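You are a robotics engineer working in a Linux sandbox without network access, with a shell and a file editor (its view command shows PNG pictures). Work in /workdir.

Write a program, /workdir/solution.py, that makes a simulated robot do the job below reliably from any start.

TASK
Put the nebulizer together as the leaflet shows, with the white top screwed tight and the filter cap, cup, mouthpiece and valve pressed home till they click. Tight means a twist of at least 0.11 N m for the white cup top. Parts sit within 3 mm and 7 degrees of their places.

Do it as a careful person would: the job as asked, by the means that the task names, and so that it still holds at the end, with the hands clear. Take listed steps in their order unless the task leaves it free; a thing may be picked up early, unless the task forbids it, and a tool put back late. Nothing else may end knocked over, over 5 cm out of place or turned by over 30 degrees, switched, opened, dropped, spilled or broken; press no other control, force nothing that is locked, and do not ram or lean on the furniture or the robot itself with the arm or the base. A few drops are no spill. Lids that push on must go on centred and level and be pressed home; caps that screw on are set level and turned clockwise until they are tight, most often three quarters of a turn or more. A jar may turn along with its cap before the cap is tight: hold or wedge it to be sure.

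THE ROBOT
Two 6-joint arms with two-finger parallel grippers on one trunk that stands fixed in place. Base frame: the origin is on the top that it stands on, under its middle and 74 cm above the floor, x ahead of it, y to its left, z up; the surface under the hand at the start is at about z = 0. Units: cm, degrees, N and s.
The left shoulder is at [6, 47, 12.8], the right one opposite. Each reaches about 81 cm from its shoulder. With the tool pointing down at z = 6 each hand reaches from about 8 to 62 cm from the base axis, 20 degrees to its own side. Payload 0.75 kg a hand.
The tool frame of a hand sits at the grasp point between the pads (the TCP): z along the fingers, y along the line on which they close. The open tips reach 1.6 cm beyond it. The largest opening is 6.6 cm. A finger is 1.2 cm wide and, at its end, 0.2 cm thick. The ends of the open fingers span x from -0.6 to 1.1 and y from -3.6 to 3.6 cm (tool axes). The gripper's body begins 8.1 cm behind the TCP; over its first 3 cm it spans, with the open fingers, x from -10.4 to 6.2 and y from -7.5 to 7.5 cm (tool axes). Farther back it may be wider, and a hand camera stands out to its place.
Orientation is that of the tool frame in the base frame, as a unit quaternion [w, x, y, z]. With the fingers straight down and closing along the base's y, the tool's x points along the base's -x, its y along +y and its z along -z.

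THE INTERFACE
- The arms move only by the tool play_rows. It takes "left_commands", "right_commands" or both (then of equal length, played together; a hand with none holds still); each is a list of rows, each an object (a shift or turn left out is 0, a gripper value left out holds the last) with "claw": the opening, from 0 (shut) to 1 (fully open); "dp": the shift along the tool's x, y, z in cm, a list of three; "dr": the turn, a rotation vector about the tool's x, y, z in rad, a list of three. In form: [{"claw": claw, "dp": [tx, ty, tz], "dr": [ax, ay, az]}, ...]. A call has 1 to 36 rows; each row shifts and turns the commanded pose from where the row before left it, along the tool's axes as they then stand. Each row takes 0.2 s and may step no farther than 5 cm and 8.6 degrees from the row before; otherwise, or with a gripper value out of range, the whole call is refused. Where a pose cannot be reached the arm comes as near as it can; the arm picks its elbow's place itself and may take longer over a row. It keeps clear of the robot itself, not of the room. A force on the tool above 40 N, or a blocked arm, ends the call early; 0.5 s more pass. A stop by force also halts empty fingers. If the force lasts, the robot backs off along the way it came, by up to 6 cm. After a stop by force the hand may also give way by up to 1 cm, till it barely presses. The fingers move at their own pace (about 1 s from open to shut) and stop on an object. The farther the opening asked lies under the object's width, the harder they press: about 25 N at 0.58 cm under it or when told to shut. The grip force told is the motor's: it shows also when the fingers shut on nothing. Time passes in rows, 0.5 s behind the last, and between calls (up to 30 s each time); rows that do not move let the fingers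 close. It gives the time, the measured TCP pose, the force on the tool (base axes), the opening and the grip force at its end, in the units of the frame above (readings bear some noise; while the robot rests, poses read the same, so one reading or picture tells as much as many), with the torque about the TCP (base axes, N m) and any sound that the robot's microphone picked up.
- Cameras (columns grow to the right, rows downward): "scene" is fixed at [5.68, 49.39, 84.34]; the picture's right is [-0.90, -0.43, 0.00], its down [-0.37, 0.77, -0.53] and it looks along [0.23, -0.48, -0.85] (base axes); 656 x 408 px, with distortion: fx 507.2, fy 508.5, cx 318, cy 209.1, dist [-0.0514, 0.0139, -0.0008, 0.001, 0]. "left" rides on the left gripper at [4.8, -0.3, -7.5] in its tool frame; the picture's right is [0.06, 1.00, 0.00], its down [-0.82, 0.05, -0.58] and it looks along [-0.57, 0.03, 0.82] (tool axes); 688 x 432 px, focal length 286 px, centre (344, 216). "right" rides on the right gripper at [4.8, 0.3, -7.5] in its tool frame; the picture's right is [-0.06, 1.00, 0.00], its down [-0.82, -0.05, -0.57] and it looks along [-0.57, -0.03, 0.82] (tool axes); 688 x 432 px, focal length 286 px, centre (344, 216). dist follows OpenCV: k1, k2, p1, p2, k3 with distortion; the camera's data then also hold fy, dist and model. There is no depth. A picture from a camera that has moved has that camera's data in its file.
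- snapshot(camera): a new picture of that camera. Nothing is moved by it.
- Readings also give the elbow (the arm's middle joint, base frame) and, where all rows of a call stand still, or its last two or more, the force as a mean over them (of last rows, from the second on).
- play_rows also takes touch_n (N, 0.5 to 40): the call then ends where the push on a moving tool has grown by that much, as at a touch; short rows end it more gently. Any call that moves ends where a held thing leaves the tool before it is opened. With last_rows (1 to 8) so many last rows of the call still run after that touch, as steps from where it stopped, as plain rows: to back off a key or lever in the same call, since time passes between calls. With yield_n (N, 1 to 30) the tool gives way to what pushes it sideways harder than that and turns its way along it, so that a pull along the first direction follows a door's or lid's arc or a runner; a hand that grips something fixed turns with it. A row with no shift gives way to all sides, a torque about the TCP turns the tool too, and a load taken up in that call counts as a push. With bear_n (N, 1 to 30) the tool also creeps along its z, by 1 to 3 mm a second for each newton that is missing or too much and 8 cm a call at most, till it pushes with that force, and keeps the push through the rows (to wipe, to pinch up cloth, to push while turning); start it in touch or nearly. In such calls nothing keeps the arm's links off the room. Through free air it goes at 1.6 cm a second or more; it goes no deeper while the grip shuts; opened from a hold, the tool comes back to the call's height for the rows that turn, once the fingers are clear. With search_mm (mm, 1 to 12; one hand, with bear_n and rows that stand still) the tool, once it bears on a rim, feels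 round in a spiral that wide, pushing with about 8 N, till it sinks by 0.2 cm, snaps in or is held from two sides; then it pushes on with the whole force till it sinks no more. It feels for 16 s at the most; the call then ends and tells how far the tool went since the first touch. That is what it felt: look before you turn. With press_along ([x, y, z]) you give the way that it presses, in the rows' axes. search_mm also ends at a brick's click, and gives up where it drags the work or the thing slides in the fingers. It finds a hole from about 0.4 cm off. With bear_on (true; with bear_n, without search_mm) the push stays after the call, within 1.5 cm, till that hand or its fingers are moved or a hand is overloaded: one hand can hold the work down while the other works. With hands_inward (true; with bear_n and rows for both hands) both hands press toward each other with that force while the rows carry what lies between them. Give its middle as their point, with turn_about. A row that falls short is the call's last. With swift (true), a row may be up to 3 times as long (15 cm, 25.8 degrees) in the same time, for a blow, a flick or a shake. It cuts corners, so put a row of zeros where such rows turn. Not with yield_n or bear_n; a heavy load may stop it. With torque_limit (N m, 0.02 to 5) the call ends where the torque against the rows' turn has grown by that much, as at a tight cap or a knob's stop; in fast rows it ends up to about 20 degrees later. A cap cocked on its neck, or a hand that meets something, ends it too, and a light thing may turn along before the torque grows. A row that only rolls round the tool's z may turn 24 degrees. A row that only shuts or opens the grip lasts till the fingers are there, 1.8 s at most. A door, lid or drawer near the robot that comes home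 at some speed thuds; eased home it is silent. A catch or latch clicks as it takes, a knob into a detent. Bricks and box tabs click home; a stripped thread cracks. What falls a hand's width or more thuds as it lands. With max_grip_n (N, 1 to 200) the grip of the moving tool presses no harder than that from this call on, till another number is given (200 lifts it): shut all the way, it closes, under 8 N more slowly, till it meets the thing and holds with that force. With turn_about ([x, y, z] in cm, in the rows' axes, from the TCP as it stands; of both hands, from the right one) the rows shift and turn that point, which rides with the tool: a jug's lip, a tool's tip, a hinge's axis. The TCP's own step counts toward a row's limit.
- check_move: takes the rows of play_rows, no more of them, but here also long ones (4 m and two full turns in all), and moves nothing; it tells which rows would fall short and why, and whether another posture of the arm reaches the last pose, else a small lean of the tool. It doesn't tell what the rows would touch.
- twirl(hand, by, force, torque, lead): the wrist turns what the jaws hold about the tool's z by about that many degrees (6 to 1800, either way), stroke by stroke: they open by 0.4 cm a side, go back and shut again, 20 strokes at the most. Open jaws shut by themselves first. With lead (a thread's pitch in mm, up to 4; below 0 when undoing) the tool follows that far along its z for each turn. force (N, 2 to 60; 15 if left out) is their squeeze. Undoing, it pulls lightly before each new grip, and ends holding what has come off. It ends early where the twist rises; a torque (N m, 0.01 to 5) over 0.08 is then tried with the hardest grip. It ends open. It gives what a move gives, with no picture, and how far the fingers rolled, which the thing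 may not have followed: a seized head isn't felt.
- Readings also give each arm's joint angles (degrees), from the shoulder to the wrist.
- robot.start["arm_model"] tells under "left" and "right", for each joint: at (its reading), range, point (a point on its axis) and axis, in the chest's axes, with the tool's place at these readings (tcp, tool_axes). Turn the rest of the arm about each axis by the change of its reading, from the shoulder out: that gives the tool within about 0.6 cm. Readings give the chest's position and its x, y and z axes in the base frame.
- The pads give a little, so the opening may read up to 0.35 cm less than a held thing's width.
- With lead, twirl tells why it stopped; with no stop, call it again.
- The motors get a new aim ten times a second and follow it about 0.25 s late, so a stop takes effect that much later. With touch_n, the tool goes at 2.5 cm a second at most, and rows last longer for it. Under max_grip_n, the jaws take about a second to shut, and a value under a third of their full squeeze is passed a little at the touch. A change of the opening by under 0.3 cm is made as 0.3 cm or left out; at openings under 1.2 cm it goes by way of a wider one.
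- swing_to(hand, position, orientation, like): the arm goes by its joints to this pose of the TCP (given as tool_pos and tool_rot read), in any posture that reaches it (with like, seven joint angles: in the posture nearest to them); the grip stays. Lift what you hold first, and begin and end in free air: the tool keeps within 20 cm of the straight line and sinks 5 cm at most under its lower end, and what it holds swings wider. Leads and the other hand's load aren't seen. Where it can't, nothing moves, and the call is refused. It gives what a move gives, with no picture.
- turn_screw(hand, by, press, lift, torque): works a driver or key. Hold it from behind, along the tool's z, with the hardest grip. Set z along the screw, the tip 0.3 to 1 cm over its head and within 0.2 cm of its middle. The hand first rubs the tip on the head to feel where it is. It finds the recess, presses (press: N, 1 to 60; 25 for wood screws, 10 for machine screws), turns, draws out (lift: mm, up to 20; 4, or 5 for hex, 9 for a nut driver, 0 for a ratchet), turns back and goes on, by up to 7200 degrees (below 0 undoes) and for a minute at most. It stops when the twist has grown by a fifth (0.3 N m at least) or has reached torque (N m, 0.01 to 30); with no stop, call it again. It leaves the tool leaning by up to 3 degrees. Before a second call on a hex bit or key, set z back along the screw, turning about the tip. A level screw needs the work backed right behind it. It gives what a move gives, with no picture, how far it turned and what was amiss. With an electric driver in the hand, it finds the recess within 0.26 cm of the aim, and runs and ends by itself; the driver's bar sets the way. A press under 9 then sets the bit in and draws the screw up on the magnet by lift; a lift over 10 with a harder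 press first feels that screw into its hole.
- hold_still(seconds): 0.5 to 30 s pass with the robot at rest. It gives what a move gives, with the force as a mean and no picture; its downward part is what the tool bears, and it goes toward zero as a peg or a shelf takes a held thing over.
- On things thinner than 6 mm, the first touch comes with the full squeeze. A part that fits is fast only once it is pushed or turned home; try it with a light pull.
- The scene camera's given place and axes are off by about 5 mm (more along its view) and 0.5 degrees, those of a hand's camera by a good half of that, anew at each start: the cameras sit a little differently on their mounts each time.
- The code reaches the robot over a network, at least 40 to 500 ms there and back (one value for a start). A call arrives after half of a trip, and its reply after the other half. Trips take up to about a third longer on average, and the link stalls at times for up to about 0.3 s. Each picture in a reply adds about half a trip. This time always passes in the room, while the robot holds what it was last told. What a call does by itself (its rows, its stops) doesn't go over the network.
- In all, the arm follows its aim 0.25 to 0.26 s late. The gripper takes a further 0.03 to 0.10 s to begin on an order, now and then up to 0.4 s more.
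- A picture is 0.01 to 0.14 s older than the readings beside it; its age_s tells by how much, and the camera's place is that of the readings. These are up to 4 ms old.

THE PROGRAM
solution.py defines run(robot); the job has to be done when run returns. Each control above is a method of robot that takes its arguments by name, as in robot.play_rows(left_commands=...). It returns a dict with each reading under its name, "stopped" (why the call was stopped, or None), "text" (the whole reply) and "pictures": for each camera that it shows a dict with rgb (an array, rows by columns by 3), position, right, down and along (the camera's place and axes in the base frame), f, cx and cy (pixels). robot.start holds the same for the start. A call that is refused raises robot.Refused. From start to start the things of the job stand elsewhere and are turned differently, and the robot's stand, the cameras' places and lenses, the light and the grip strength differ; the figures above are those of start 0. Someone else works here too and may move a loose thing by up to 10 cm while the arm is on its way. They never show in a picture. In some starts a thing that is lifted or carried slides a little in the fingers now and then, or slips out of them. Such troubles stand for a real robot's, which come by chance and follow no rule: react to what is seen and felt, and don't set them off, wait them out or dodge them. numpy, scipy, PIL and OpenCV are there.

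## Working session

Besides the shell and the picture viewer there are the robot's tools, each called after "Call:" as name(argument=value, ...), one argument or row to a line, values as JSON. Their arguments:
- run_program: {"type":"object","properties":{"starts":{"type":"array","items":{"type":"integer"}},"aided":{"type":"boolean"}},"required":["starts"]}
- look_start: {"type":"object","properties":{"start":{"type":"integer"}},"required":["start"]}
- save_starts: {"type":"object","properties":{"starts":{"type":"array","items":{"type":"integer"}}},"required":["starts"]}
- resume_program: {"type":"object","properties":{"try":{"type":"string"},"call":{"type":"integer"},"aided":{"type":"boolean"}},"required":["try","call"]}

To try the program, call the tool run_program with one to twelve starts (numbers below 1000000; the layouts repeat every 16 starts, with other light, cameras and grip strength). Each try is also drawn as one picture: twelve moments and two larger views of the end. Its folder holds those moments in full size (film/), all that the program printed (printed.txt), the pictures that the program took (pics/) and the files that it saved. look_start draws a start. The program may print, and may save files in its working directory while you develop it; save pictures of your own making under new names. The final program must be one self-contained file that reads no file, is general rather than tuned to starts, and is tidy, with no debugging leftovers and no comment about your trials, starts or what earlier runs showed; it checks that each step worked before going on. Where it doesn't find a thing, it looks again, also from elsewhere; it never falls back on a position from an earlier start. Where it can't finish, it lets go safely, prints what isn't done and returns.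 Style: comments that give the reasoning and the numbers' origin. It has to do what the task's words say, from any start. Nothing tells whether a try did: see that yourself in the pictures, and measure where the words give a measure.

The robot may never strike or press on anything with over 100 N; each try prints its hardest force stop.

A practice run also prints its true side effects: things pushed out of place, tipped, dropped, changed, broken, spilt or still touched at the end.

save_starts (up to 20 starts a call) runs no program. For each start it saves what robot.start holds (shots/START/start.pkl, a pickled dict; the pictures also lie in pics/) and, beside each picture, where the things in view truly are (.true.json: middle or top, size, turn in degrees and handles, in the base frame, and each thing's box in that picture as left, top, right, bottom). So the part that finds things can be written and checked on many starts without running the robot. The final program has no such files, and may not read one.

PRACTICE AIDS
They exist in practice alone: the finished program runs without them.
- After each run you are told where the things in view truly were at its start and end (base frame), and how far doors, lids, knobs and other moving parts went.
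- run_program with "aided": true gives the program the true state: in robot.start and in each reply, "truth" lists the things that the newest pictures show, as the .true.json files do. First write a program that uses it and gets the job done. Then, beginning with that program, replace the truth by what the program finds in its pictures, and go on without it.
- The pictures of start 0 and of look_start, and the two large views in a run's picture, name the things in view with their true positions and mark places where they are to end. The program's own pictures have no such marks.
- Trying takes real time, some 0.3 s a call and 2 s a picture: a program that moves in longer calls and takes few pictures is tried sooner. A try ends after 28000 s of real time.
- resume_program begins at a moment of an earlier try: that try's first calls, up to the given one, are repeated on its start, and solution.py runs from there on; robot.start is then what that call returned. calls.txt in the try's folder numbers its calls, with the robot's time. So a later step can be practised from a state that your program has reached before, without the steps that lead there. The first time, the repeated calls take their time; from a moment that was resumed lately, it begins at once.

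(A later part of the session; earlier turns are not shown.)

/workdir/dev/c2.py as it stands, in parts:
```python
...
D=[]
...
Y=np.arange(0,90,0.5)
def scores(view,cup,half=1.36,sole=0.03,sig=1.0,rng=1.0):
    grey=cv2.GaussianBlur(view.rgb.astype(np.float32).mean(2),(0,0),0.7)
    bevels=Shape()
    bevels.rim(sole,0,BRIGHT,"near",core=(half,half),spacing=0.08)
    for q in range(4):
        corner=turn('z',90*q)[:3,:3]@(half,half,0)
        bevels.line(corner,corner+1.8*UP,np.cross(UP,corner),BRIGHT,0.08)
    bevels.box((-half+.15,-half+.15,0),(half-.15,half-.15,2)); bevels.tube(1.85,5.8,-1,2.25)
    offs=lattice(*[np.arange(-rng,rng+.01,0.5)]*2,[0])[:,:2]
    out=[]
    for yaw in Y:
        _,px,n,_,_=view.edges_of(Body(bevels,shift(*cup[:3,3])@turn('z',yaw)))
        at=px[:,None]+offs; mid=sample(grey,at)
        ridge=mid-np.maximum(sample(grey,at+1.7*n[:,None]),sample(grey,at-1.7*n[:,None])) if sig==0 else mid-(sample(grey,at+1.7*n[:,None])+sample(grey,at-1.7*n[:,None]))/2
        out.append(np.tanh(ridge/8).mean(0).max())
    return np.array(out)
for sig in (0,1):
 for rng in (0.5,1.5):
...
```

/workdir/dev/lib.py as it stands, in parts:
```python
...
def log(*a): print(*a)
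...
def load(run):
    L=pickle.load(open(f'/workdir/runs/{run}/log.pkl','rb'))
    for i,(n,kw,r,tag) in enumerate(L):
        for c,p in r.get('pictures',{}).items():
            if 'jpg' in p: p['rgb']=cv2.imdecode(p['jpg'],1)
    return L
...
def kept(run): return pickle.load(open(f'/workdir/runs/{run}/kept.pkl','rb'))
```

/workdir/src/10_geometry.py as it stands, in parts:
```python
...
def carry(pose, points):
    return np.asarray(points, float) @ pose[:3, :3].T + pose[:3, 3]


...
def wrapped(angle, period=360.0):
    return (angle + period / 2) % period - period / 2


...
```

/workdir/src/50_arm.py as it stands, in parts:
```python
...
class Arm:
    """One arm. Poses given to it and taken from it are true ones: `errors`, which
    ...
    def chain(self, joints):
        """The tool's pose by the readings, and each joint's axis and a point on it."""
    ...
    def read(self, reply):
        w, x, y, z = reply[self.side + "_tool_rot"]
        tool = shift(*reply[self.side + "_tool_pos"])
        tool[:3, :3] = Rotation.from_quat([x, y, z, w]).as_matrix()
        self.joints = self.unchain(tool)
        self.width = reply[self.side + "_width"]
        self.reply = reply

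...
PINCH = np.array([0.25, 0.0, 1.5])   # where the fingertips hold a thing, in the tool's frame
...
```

```bash
cd /workdir && python3 - <<'E'
s=open('dev/c2.py').read()
s=s[:s.index('for sig in (0,1)')].replace('sig=1.0,rng=1.0','sig=1.0,rng=1.0,vert=1.33').replace('@(half,half,0)','@(vert,vert,0)')
s+='''
for rng in (0,1.0):
 for half,sole in ((1.33,0.0),(1.36,0.03),(1.36,0.0),(1.39,0.0)):
  for vert in (1.27,1.31,1.35):
    S=np.array([scores(v,p,half,sole,rng=rng,vert=vert) for r,i,v,p,y in D])
    e=np.array([wrapped(Y[s.argmax()]-d[4],90) for s,d in zip(S,D)])
    e2=np.array([wrapped(Y[s.argmax()]-d[4],90) for s,d in zip(S[::2]+S[1::2],D[::2])])
    print(rng,half,sole,vert,'score %.2f min %.2f'%(np.mean([s.max() for s in S]),np.min([s.max() for s in S])),e.round(1),e2.round(1))
'''
open('dev/c2.py','w').write(s)
E
python3 dev/c2.py
```

```text
0 1.33 0.0 1.27 score 0.46 min 0.36 [ 1.3  0.8  0.6 -0.9 -1.3  0.7  2.7 -1.8 -1.2 -4.7  5.3  1.3] [ 1.3 -0.9  0.7 -1.8 -2.2  1.3]
0 1.33 0.0 1.31 score 0.47 min 0.33 [ 1.8 -4.2  0.6 -0.4 -1.3 -4.3  2.7 -1.3 -1.2 -2.2  4.3  1.8] [-1.2 -0.9 -3.8 -1.3 -2.2  2.3]
0 1.33 0.0 1.35 score 0.48 min 0.33 [-1.2 -2.2  1.6  0.6 -1.3 -2.8  2.2 -1.3 -1.2 -1.2  3.3  2.3] [-2.2  1.1 -2.8 -1.3 -1.2  2.8]
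0 1.36 0.03 1.27 score 0.47 min 0.32 [ 1.3  0.8  0.6 -0.9 -0.8  1.2  2.7  0.7 -1.2 -4.2 -2.2  1.3] [ 1.3 -0.4  1.2  1.7 -0.7  1.3]
0 1.36 0.03 1.31 score 0.47 min 0.36 [ 1.8  1.8  1.1 -0.4 -1.3  2.2  2.2 -0.8 -1.2 -2.2  3.8  1.8] [ 1.8 -0.4  1.7 -0.3 -1.7  2.3]
0 1.36 0.03 1.35 score 0.47 min 0.38 [ 1.8 -2.2  1.1  0.6 -2.8 -2.8  2.2 -0.8 -1.7 -0.7  2.8  1.8] [-2.2  1.1 -2.8 -0.8 -1.2  2.3]
0 1.36 0.0 1.27 score 0.43 min 0.30 [-0.7  0.8  0.6 -0.9 -1.3  1.2  2.7 -1.3 -1.7 -4.2 -2.2  1.3] [ 0.8  0.1  0.7  1.7 -2.2  1.3]
0 1.36 0.0 1.31 score 0.44 min 0.33 [-1.2  1.8  1.1 -0.4 -2.8  1.7  2.2 -0.8 -2.2 -2.2  3.8  1.8] [ 1.8  0.6  1.7 -0.8 -2.2  2.3]
0 1.36 0.0 1.35 score 0.44 min 0.37 [-0.7 -2.2  1.1  0.6 -2.8 -2.8  2.2 -0.8 -1.7 -0.7  2.8  1.8] [-2.7  1.1 -2.8 -0.8 -1.2  2.3]
0 1.39 0.0 1.27 score 0.27 min 0.13 [-3.2  0.8  0.6 -0.9 -4.8  1.2  3.2 -4.8  3.8 -4.7 -3.2  1.3] [ 1.3 -0.4  1.2 -4.8 -4.7  0.8]
0 1.39 0.0 1.31 score 0.26 min 0.15 [-3.2 -5.2  1.1 -0.9 -3.3  2.2  3.2 -2.8  3.3 -2.7 -4.2  1.8] [-5.2 -0.4  2.7 -2.8 -2.7  1.8]
0 1.39 0.0 1.35 score 0.26 min 0.14 [-2.7 -2.7  1.6  0.1 -3.3  3.2  2.7 -2.3  3.3 -0.7 -4.7  2.3] [-2.7  1.1 -2.8 -2.3 -2.2  2.3]
1.0 1.33 0.0 1.27 score 0.50 min 0.37 [ 1.3  1.8  0.6  0.1  1.2  1.7  1.7 -2.3 -1.2 -2.7  3.8  2.3] [ 1.8  0.1  1.7  1.7 -2.7  2.8]
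1.0 1.33 0.0 1.31 score 0.50 min 0.37 [ 1.8 -3.2  1.1 -0.4  1.7 -2.8  1.7 -1.3  2.3 -1.2  2.8  2.8] [-1.7  0.6  2.2  1.2 -2.2  2.8]
1.0 1.33 0.0 1.35 score 0.51 min 0.37 [ 1.8 -1.7  1.6  0.6  1.7 -1.8  1.7 -1.3  2.3  0.3  2.3  2.8] [-1.2  1.6 -1.3  1.2  1.3  2.8]
1.0 1.36 0.03 1.27 score 0.50 min 0.32 [ 1.8  0.8  0.6  0.1  1.7  1.2  1.7 -2.3 -0.7 -2.7 -2.2  2.3] [ 1.3  0.1  1.2  1.7 -2.7  2.3]
1.0 1.36 0.03 1.31 score 0.50 min 0.36 [ 1.8  1.8  1.1 -0.4  1.7  2.2  1.7 -1.8  1.3 -1.7  3.8  2.3] [ 1.8  0.6  1.7  1.2 -2.2  2.3]
1.0 1.36 0.03 1.35 score 0.50 min 0.38 [ 1.8 -2.2  0.6  0.6  2.2 -1.3  1.2 -0.8  1.3 -0.7  2.8  1.8] [1.8 0.6 2.2 1.2 1.3 1.8]
1.0 1.36 0.0 1.27 score 0.50 min 0.32 [ 1.8  0.8  0.6  0.1  1.7  1.2  1.7 -2.3 -0.7 -2.7 -1.7  2.3] [ 1.3  0.6  1.2  1.7 -2.7  2.3]
1.0 1.36 0.0 1.31 score 0.49 min 0.34 [ 1.8  2.3  1.1  0.6  1.7  2.2  1.7 -1.8  1.3 -2.2  3.8  2.8] [ 1.8  0.6  2.2  1.2 -2.2  2.8]
1.0 1.36 0.0 1.35 score 0.49 min 0.38 [ 2.3 -2.2  0.6  0.6  2.2 -1.8  1.7 -1.8  1.8 -0.7  1.8  2.3] [ 0.8  0.6  2.2  1.2 -0.7  2.3]
1.0 1.39 0.0 1.27 score 0.50 min 0.34 [ 1.3  1.3  0.6  1.1  1.7  1.2  1.7 -2.3 -0.7 -2.2 -0.7  1.3] [ 1.3  1.1  1.2  1.7 -2.2  1.3]
1.0 1.39 0.0 1.31 score 0.48 min 0.31 [ 1.8  1.3  0.6  0.6  2.2  1.2  1.7 -2.3  1.3 -2.2  4.8  1.8] [ 1.8  0.6  0.7  1.2 -2.2  1.8]
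1.0 1.39 0.0 1.35 score 0.48 min 0.38 [ 1.8  3.3  1.1  0.6  2.2  3.2  1.7 -2.3  2.3 -1.7  2.8  2.3] [ 1.8  0.6  2.2  1.2 -1.2  2.3]
```

```bash
cd /workdir && python3 - <<'E'
s=open('dev/c2.py').read()
s=s[:s.index('for rng in (0,1.0)')]
s+='''
def cen(s): 
    w=np.maximum(s-0.5*s.max(),0); return np.degrees(np.angle(w@np.exp(4j*np.radians(Y))))/4
for rng in (0,0.5,1.0):
 for half,sole in ((1.33,0.0),(1.36,0.03)):
  for vert in (1.31,1.35):
    S=np.array([scores(v,p,half,sole,rng=rng,vert=vert) for r,i,v,p,y in D])
    e=np.array([wrapped(cen(s)-d[4],90) for s,d in zip(S,D)])
    e2=np.array([wrapped(cen(s)-d[4],90) for s,d in zip(S[::2]+S[1::2],D[::2])])
    print(rng,half,sole,vert,'score %.2f min %.2f'%(np.mean([s.max() for s in S]),np.min([s.max() for s in S])),e.round(1),e2.round(1))
'''
open('dev/c2.py','w').write(s)
E
python3 dev/c2.py
```

```text
0 1.33 0.0 1.31 score 0.47 min 0.33 [-0.1 -1.9 -0.5 -0.4 -0.9 -1.1  0.5 -1.  -0.9 -1.8  3.9  1.5] [-0.9 -0.3 -1.  -0.3 -1.4  2.3]
0 1.33 0.0 1.35 score 0.48 min 0.33 [-0.1 -1.8 -0.2  0.7 -0.8 -1.3  0.5 -0.8 -0.7 -0.9  3.1  1.8] [-0.8  0.6 -1.  -0.3 -0.8  2.4]
0 1.36 0.03 1.31 score 0.47 min 0.36 [-0.2 -0.5 -0.  -0.4 -0.8  0.3  0.4 -0.8 -0.9 -1.1  2.7  1.6] [-0.2 -0.3 -0.4 -0.3 -1.   1.9]
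0 1.36 0.03 1.35 score 0.47 min 0.38 [-0.1 -0.4  0.2  0.7 -0.8 -0.1  0.5 -0.7 -0.8 -0.5  2.6  1.8] [-0.3  0.6 -0.5 -0.2 -0.6  2.1]
0.5 1.33 0.0 1.31 score 0.50 min 0.37 [-0.1 -1.7 -0.  -0.5 -0.4 -1.   0.6 -0.8 -0.5 -1.5  3.8  1.7] [-0.8 -0.3 -0.8 -0.2 -1.   2.6]
0.5 1.33 0.0 1.35 score 0.51 min 0.37 [ 0.  -1.3  0.1  0.7 -0.3 -1.   0.5 -0.6 -0.1 -0.6  3.   1.9] [-0.6  0.5 -0.7 -0.2 -0.4  2.5]
0.5 1.36 0.03 1.31 score 0.49 min 0.36 [-0.1 -0.6  0.1 -0.5 -0.3  0.4  0.4 -0.7 -0.5 -1.3  3.1  1.9] [-0.1 -0.3 -0.  -0.2 -0.8  2.2]
0.5 1.36 0.03 1.35 score 0.50 min 0.38 [ 0.  -0.3  0.1  0.7 -0.3  0.   0.4 -0.6 -0.1 -0.5  2.8  2.1] [-0.2  0.5 -0.3 -0.2 -0.2  2.4]
1.0 1.33 0.0 1.31 score 0.50 min 0.37 [-0.1 -1.6  0.  -0.5 -0.4 -0.9  0.6 -0.9 -0.5 -1.3  3.8  2. ] [-0.7 -0.3 -0.8 -0.3 -0.9  2.7]
1.0 1.33 0.0 1.35 score 0.51 min 0.37 [-0.  -1.3  0.1  0.7 -0.3 -0.9  0.5 -0.5 -0.1 -0.6  2.8  2.1] [-0.6  0.4 -0.7 -0.1 -0.4  2.4]
1.0 1.36 0.03 1.31 score 0.50 min 0.36 [-0.1 -0.9  0.1 -0.5 -0.3  0.5  0.5 -0.9 -0.5 -1.5  3.6  2.1] [-0.1 -0.3 -0.  -0.4 -1.   2.4]
1.0 1.36 0.03 1.35 score 0.50 min 0.38 [ 0.  -0.5  0.1  0.7 -0.3  0.   0.4 -0.6 -0.1 -0.7  3.   2.2] [-0.3  0.4 -0.4 -0.2 -0.4  2.5]
```

```bash
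cd /workdir && cat > dev/j1.py <<'E'
from lib import *
class Fake:
    def __init__(s,start): s.start=start
run,side,a,b=sys.argv[1],sys.argv[2],int(sys.argv[3]),int(sys.argv[4])
L=pickle.load(open(f'runs/{run}/log.pkl','rb')); K=kept(run); arm=Arm(Fake(L[0][2]),side)
arm.errors=K[max(i for i in K if i<=a and K[i]['side']==side)]['errors']; print('err',arm.errors[:12])
q0=None
for i in range(a,b+1):
    if L[i][0]!='play_rows': continue
    arm.read(L[i][2]); q0=arm.joints if q0 is None else q0
    print(i,arm.joints-q0,carry(arm.tool,PINCH),L[i][2].get(side+'_mean force'),L[i][2][side+'_torque'])
print(q0)
for q in (arm.joints,arm.joints+arm.errors[:6]):
    t,ax,p=arm.chain(q); print('levers',-np.cross(ax,carry(t,PINCH)-p)[:,2])
E
python3 dev/j1.py 009_start11 left 426 439; python3 dev/j1.py 009_start5 left 475 485;  python3 dev/j1.py 007_start3 right 150 157
```

```text
err [ 0.73  0.32 -0.15 -3.35  0.66 -1.99  0.   -0.12 -0.15  0.05  0.07  0.  ]
426 [0. 0. 0. 0. 0. 0.] [31.    2.46 19.42] None [0.37, 0.09, 0.01]
428 [ 0.06 -1.05  2.82 -0.18 -2.49  0.17] [31.01  2.46 18.89] None [0.24, 0.24, -0.08]
429 [ 0.02 -1.74  4.09 -0.32 -3.52  0.17] [31.05  2.57 18.85] [8.14, -15.19, 8.28] [0.09, 0.2, -0.02]
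430 [-0.03 -1.65  4.11 -0.29 -3.37  0.12] [31.06  2.63 18.76] [6.99, -14.71, 10.31] [0.08, 0.08, 0.01]
431 [ 0.01 -1.76  4.32 -0.74 -3.09  0.28] [31.08  2.86 18.73] [1.57, -4.91, 7.16] [-0.19, 0.06, 0.01]
432 [ 0.03 -1.95  4.91 -0.9  -3.52  0.27] [31.1   2.91 18.59] [1.33, -4.69, 9.53] [-0.15, -0.01, 0.05]
433 [ 0.13 -1.87  4.77 -1.1  -3.35  0.26] [31.08  2.91 18.59] [1.45, -5.83, 10.1] [-0.17, 0.02, 0.05]
434 [ 0.19 -1.93  4.9  -1.26 -3.46  0.3 ] [31.09  2.92 18.58] [1.08, -5.76, 15.01] [-0.38, -0.22, -0.01]
435 [ 0.28 -2.02  5.06 -1.43 -3.58  0.48] [31.06  2.92 18.57] [0.91, -5.93, 16.18] [-0.38, -0.11, 0.0]
436 [ 0.33 -2.1   5.23 -1.59 -3.7   0.31] [31.07  2.94 18.56] [-3.51, -0.51, 16.33] [-0.27, -0.26, 0.1]
437 [ 0.38 -2.08  5.18 -1.73 -3.46  0.36] [31.04  3.01 18.56] [-1.98, -2.93, 20.99] [-0.3, -0.32, 0.02]
438 [ 0.47 -1.99  5.06 -1.93 -3.32  0.38] [31.03  3.01 18.54] [1.82, -9.83, 27.38] [-0.23, -0.21, -0.01]
439 [ 0.52 -2.05  5.13 -1.99 -3.42  0.32] [31.02  2.99 18.57] [4.75, -16.65, 38.53] [0.4, -0.01, 0.0]
[59.46 30.33 49.49  3.56 95.32  1.41]
levers [-0.   50.92 31.46 -0.59  1.7  -0.01]
levers [-0.   50.75 31.16  0.66  1.39  0.01]
err [ 0.73  0.15  0.25 -4.   -0.64  3.77  0.    0.11 -0.32 -0.14 -0.01  0.  ]
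475 [0. 0. 0. 0. 0. 0.] [25.01  1.44 20.24] None [0.29, 0.02, 0.04]
477 [-0.02 -0.67  1.13 -0.01 -1.03 -0.08] [25.03  1.45 20.24] None [0.23, 0.14, 0.01]
478 [-0.04 -1.21  2.03 -0.48 -1.73 -0.11] [25.18  1.57 20.26] [3.08, -9.2, 3.13] [-0.23, 0.0, -0.03]
479 [-0.06 -1.19  2.01 -0.55 -1.64 -0.26] [25.21  1.61 20.25] [1.49, -5.36, 3.23] [-0.29, 0.01, 0.04]
480 [ 0.05 -1.24  2.11 -0.86 -1.5  -0.1 ] [25.2   1.7  20.23] [-1.85, 0.79, 3.02] [-0.4, -0.03, -0.01]
481 [-0.01 -1.51  2.83 -1.05 -2.07 -0.22] [25.3   1.76 20.11] [-0.48, -3.21, 8.72] [-0.37, -0.06, 0.01]
482 [ 0.03 -1.46  2.76 -1.12 -1.96 -0.2 ] [25.29  1.77 20.1 ] [1.68, -8.2, 13.52] [-0.07, 0.14, -0.01]
483 [ 0.19 -1.45  2.8  -1.45 -1.99 -0.1 ] [25.27  1.77 20.07] [-5.14, 4.39, 7.63] [-0.38, 0.01, -0.01]
484 [ 0.27 -1.42  2.79 -1.61 -1.98 -0.05] [25.26  1.76 20.05] [1.21, -10.69, 20.39] [0.01, 0.22, 0.02]
485 [ 0.36 -1.32  3.21 -1.82 -2.24 -0.02] [25.26  1.77 19.74] [1.83, -13.25, 23.69] [0.03, 0.25, 0.01]
[ 65.53  31.23  46.22   4.09 103.56  39.97]
levers [-0.   49.16 29.04 -0.97 -0.44 -0.01]
levers [-0.   49.36 29.18  0.46 -0.34  0.01]
err [-0.52 -0.32  0.37  1.59  1.34  1.1   0.   -0.2   0.23 -0.01  0.12  0.  ]
150 [0. 0. 0. 0. 0. 0.] [35.87 -0.65 13.81] None [-0.26, 0.07, 0.01]
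152 [ 0.09 -0.48  2.13 -0.44 -2.47  0.05] [36.01 -0.57 13.16] None [-0.24, 0.18, -0.1]
153 [ 0.09 -0.68  2.52 -0.39 -2.81 -0.05] [35.98 -0.57 13.15] [3.55, 5.69, 4.6] [0.13, -0.15, -0.01]
154 [ 0.05 -0.84  2.81 -0.18 -2.79  0.05] [35.89 -0.65 13.13] [8.23, 13.14, 11.61] [-0.16, -0.03, -0.04]
155 [-0.03 -0.9   2.96  0.03 -2.58 -0.46] [35.82 -0.77 13.1 ] [4.85, 7.4, 10.83] [0.2, -0.2, 0.04]
156 [-0.1  -1.09  3.4   0.18 -2.78 -0.37] [35.78 -0.84 13.04] [3.74, 4.8, 13.32] [0.22, -0.21, 0.04]
157 [-0.09 -1.15  3.57  0.27 -2.69 -0.22] [35.69 -0.91 12.99] [3.13, 4.06, 13.58] [0.0, -0.06, -0.02]
[58.51 35.66 52.11 -1.15 83.64 -3.06]
levers [-0.   54.96 33.06  0.34  3.06  0.01]
levers [-0.   54.33 32.54 -0.26  2.54 -0.  ]
```

```bash
cd /workdir && wc -l src/*.py dev/*.py && cat src/10_geometry.py src/20_shape.py
```

```text
    71 src/10_geometry.py
   171 src/20_shape.py
   163 src/30_models.py
    24 src/35_parts.py
   175 src/40_vision.py
   217 src/50_arm.py
   152 src/60_world.py
   113 src/70_plan.py
   384 src/80_job.py
    23 dev/a2.py
    14 dev/a3.py
    24 dev/a4.py
    48 dev/ba.py
    71 dev/base.py
     7 dev/build.py
    20 dev/c1.py
    32 dev/c2.py
    44 dev/e1.py
    45 dev/e2.py
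    25 dev/e3.py
     5 dev/ed.py
    17 dev/f1.py
    21 dev/f2.py
    21 dev/f3.py
    22 dev/f4.py
    11 dev/f5.py
    36 dev/f6.py
    23 dev/f7.py
    15 dev/f8.py
    14 dev/j1.py
    20 dev/k1.py
    13 dev/k2.py
    65 dev/lib.py
   102 dev/models_v0.py
    22 dev/o1.py
    22 dev/p1.py
    10 dev/p2.py
    40 dev/rec.py
    25 dev/sheet.py
    11 dev/show.py
    32 dev/t1.py
   131 dev/vision_v0.py
  2501 total
import copy
from collections import namedtuple
from functools import partial

import cv2
import numpy as np
from scipy.spatial.transform import Rotation

UP = np.array([0.0, 0.0, 1.0])


# --------------------------------------------------------------------------
# Geometry. Poses are 4 x 4 matrices; lengths are in cm, angles in degrees.
# --------------------------------------------------------------------------

def shift(x, y, z):
    pose = np.eye(4)
    pose[:3, 3] = x, y, z
    return pose


def turn(axis, degrees):
    """A turn about "x", "y" or "z"."""
    i, j = {"x": (1, 2), "y": (2, 0), "z": (0, 1)}[axis]
    cos, sin = np.cos(np.radians(degrees)), np.sin(np.radians(degrees))
    pose = np.eye(4)
    pose[i, i], pose[i, j], pose[j, i], pose[j, j] = cos, -sin, sin, cos
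    return pose


def inverse(pose):
    result = np.eye(4)
    result[:3, :3] = pose[:3, :3].T
    result[:3, 3] = -pose[:3, :3].T @ pose[:3, 3]
    return result


def carry(pose, points):
    return np.asarray(points, float) @ pose[:3, :3].T + pose[:3, 3]


def nudged(pose, step):
    """The pose shifted by step[:3] and turned about its origin by step[3:]."""
    result = pose.copy()
    result[:3, :3] = Rotation.from_rotvec(step[3:], degrees=True).as_matrix() @ pose[:3, :3]
    result[:3, 3] += step[:3]
    return result


def step_between(first, second):
    """The step for which nudged(first, step) is second."""
    turned = Rotation.from_matrix(second[:3, :3] @ first[:3, :3].T)
    return np.r_[second[:3, 3] - first[:3, 3], turned.as_rotvec(degrees=True)]


def heading(vector):
    return float(np.degrees(np.arctan2(vector[1], vector[0])))


def tilt_of(pose):
    return float(np.degrees(np.arccos(np.clip(pose[2, 2], -1, 1))))


def wrapped(angle, period=360.0):
    return (angle + period / 2) % period - period / 2


def unit(vectors):
    return vectors / (np.linalg.norm(vectors, axis=-1, keepdims=True) + 1e-12)


# --------------------------------------------------------------------------
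# Models of the things: the edges that they show and the solids that hide edges.
# --------------------------------------------------------------------------

# How an edge looks: a channel of View, and whether that channel is higher (1)
# or lower (-1) inside the edge than outside it; 0 allows either.
BRIGHT, DARK, EITHER = (0, 1), (0, -1), (0, 0)
BLUE, ORANGE, GREEN, GRAY = (1, 1), (1, -1), (2, 1), (3, 1)


def loop(radius, core, spacing):
    """Points and outward normals round a rectangle of half sizes `core`,
    grown by `radius`: a circle if the core is 0, a rectangle if the radius is."""
    points, normals = [], []
    for quarter in range(4):
        out, along = turn("z", 90 * quarter)[:3, :2].T
        depth, length = core if quarter % 2 == 0 else core[::-1]
        count = int(2 * length / spacing)
        for share in (np.arange(count) + 0.5) / max(count, 1):
            points.append(out * (depth + radius) + along * length * (2 * share - 1))
            normals.append(out)
        count = int(np.ceil(1.5 * radius / spacing))
        for angle in (np.arange(count) + 0.5) / max(count, 1) * np.pi / 2:
            normal = out * np.cos(angle) + along * np.sin(angle)
            points.append(out * depth + along * length + normal * radius)
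            normals.append(normal)
    return np.array(points), np.array(normals)


class Shape:
    """A thing in its own frame: origin in the middle of its foot, z up. A part that is
    round but for its last edge has a period: the turn after which that edge repeats."""

    def __init__(self):
        self.edges, self.tubes, self.boxes = [], [], []
        self.period = None

    def with_edges(self, edges):
        shape = Shape()
        shape.edges, shape.tubes, shape.boxes = edges, self.tubes, self.boxes
        return shape

    def on_white(self):
        """Before the white compressor, a white part may be the darker or the brighter."""
        shape = copy.copy(self)
        shape.edges = [(edge, EITHER if look == BRIGHT else look) for edge, look in self.edges]
        return shape

    def joined(self, other, offset):
        """One shape of this and another, which stands at `offset`."""
        offset = np.array(offset, float)

        def moved(seen_from, eye):
            points, *rest = seen_from(eye - offset)
            return points + offset, *rest
        shape = self.with_edges(
            self.edges + [(partial(moved, seen_from), look) for seen_from, look in other.edges])
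        shape.tubes = self.tubes + [(low + offset[2], high + offset[2], inner, outer, at + offset[:2])
                                    for low, high, inner, outer, at in other.tubes]
        shape.boxes = self.boxes + [(low + offset, high + offset) for low, high in other.boxes]
        return shape

    def rim(self, z, radius, look, side="all", at=(0, 0), core=(0, 0), hole=False,
            spacing=0.16):
        """A level edge. It may count only where its wall faces the eye ("near")
        or faces away ("far"). A "crease" is a near edge whose wall is seen
        broadly enough to be told from the wall's other edge."""
        points, normals = loop(radius, core, spacing)
        points = points + (*at, z)
        normals = -normals if hole else normals
        tangents = np.cross(UP, normals)
        low, high = {"all": (-2, 2), "near": (0, 2), "far": (-2, 0), "crease": (0.17, 2)}[side]

        def seen_from(eye):
            facing = np.sum(unit(eye - points) * normals, 1)
            return points, tangents, normals, (facing > low) & (facing <= high)
        self.edges.append((seen_from, look))

    def line(self, first, last, outward, look, spacing=0.16):
        first, last = np.array(first, float), np.array(last, float)
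        count = int(np.ceil(np.linalg.norm(last - first) / spacing))
        points = first + np.outer((np.arange(count) + 0.5) / count, last - first)
        fixed = (points, np.tile(unit(last - first), (count, 1)),
                 np.tile(np.array(outward, float), (count, 1)), np.ones(count, bool))
        self.edges.append((lambda eye: fixed, look))

    def flanks(self, low, high, radius, look, at=(0, 0)):
        """The two outlines of an upright cylinder."""
        count = int(np.ceil((high - low) / 0.25))
        heights = np.tile(low + (np.arange(count) + 0.5) / count * (high - low), 2)

        def seen_from(eye):
            offset = eye[:2] - at
            distance = np.hypot(*offset)
            spread = np.arccos(radius / max(distance, radius))
            angles = np.arctan2(offset[1], offset[0]) + np.repeat([spread, -spread], count)
            normals = np.c_[np.cos(angles), np.sin(angles), np.zeros(2 * count)]
            points = normals * radius + (*at, 0) + np.outer(heights, UP)
            broad = distance > radius + 0.1 * abs(eye[2] - high)
            return points, np.tile(UP, (2 * count, 1)), normals, np.full(2 * count, broad)
        self.edges.append((seen_from, look))

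    def shoulder(self, z, radius, core, rounding, look, spacing):
        """The outline of a rounded upper edge whose middle line lies at z."""
        middles, outward = loop(radius, core, spacing)
        tangents = np.cross(UP, outward)

        def seen_from(eye):
            level, height = np.sum((eye - middles) * outward, 1), eye[2] - z
            angle = np.arctan2(height, level) - np.arccos(
                np.minimum(rounding / np.hypot(level, height), 1))
            normals = outward * np.cos(angle)[:, None] + np.outer(np.sin(angle), UP)
            return middles + z * UP + rounding * normals, tangents, normals, angle > 0.05
        self.edges.append((seen_from, look))

    def stub(self, root, end, look, count=12):
        """The outline of a convex stub between two rings of points."""
        middle, tangents = end.mean(0), unit(np.roll(end, -1, 0) - np.roll(end, 1, 0))
        outward = unit(end - middle)
        walls = np.cross(np.roll(end, -1, 0) - end, end - root)
        walls *= np.sign(walls[0] @ outward[0])
        face = unit(np.cross(outward[0], tangents[0]))
        face *= np.sign(face @ (end[0] - root[0]))
        shares = np.tile((np.arange(count) + 0.5) / count, 2)[:, None]

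        def seen_from(eye):
            facing = np.sum((eye - end) * walls, 1) > 0
            change = facing.astype(int) - np.roll(facing, 1)
            at = np.repeat([change.argmax(), change.argmin()], count)
            return (np.r_[end, root[at] + shares * (end - root)[at]],
                    np.r_[tangents, unit(end - root)[at]], np.r_[outward + face, outward[at]],
                    np.r_[facing != ((eye - middle) @ face > 0), change[at] != 0])
        self.edges.append((seen_from, look))

    def tube(self, low, high, inner, outer, at=(0, 0)):
        self.tubes.append((low, high, inner, outer, np.array(at, float)))

    def box(self, low, high):
        self.boxes.append((np.array(low, float), np.array(high, float)))

    def outline(self, eye):
        """Points, tangents, outward normals, whether each counts, and its look."""
        pieces = [(*piece, np.tile(look, (len(piece[0]), 1)))
                  for piece, look in ((seen_from(eye), look) for seen_from, look in self.edges)]
        return [np.concatenate(column) for column in zip(*pieces)]

    def hides(self, eye, points, grow):
        """Which points lie behind the solids, these being grown by `grow`."""
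        rays = eye - points + 1e-9
        hidden = np.zeros(len(points), bool)
        for low, high in self.boxes:
            ends = np.stack([(low - grow - points) / rays, (high + grow - points) / rays])
            hidden |= np.maximum(ends.min(0).max(1), 0) < np.minimum(ends.max(0).min(1), 1)
        for low, high, inner, outer, at in self.tubes:
            ends = (np.array([[low - grow], [high + grow]]) - points[:, 2]) / rays[:, 2]
            enter, leave = np.maximum(ends.min(0), 0), np.minimum(ends.max(0), 1)
            flat, way = points[:, :2] - at, rays[:, :2]
            closest = np.clip(-np.sum(flat * way, 1) / np.sum(way * way, 1), enter, leave)
            radii = np.linalg.norm(flat + way * np.stack([closest, enter, leave])[..., None], axis=2)
            hidden |= (enter < leave) & (radii[0] < outer + grow) & (radii.max(0) > inner - grow)
        return hidden

    def distance(self, points):
        """How far the nearest of the points is from the solids."""
        gaps = [np.maximum(low - points, points - high) for low, high in self.boxes]
        for low, high, inner, outer, at in self.tubes:
            polar = np.c_[np.linalg.norm(points[:, :2] - at, axis=1), points[:, 2]]
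            gaps.append(np.maximum((inner, low) - polar, polar - (outer, high)))
        return min((np.linalg.norm(np.maximum(gap, 0), axis=1).min() for gap in gaps), default=99.0)
```

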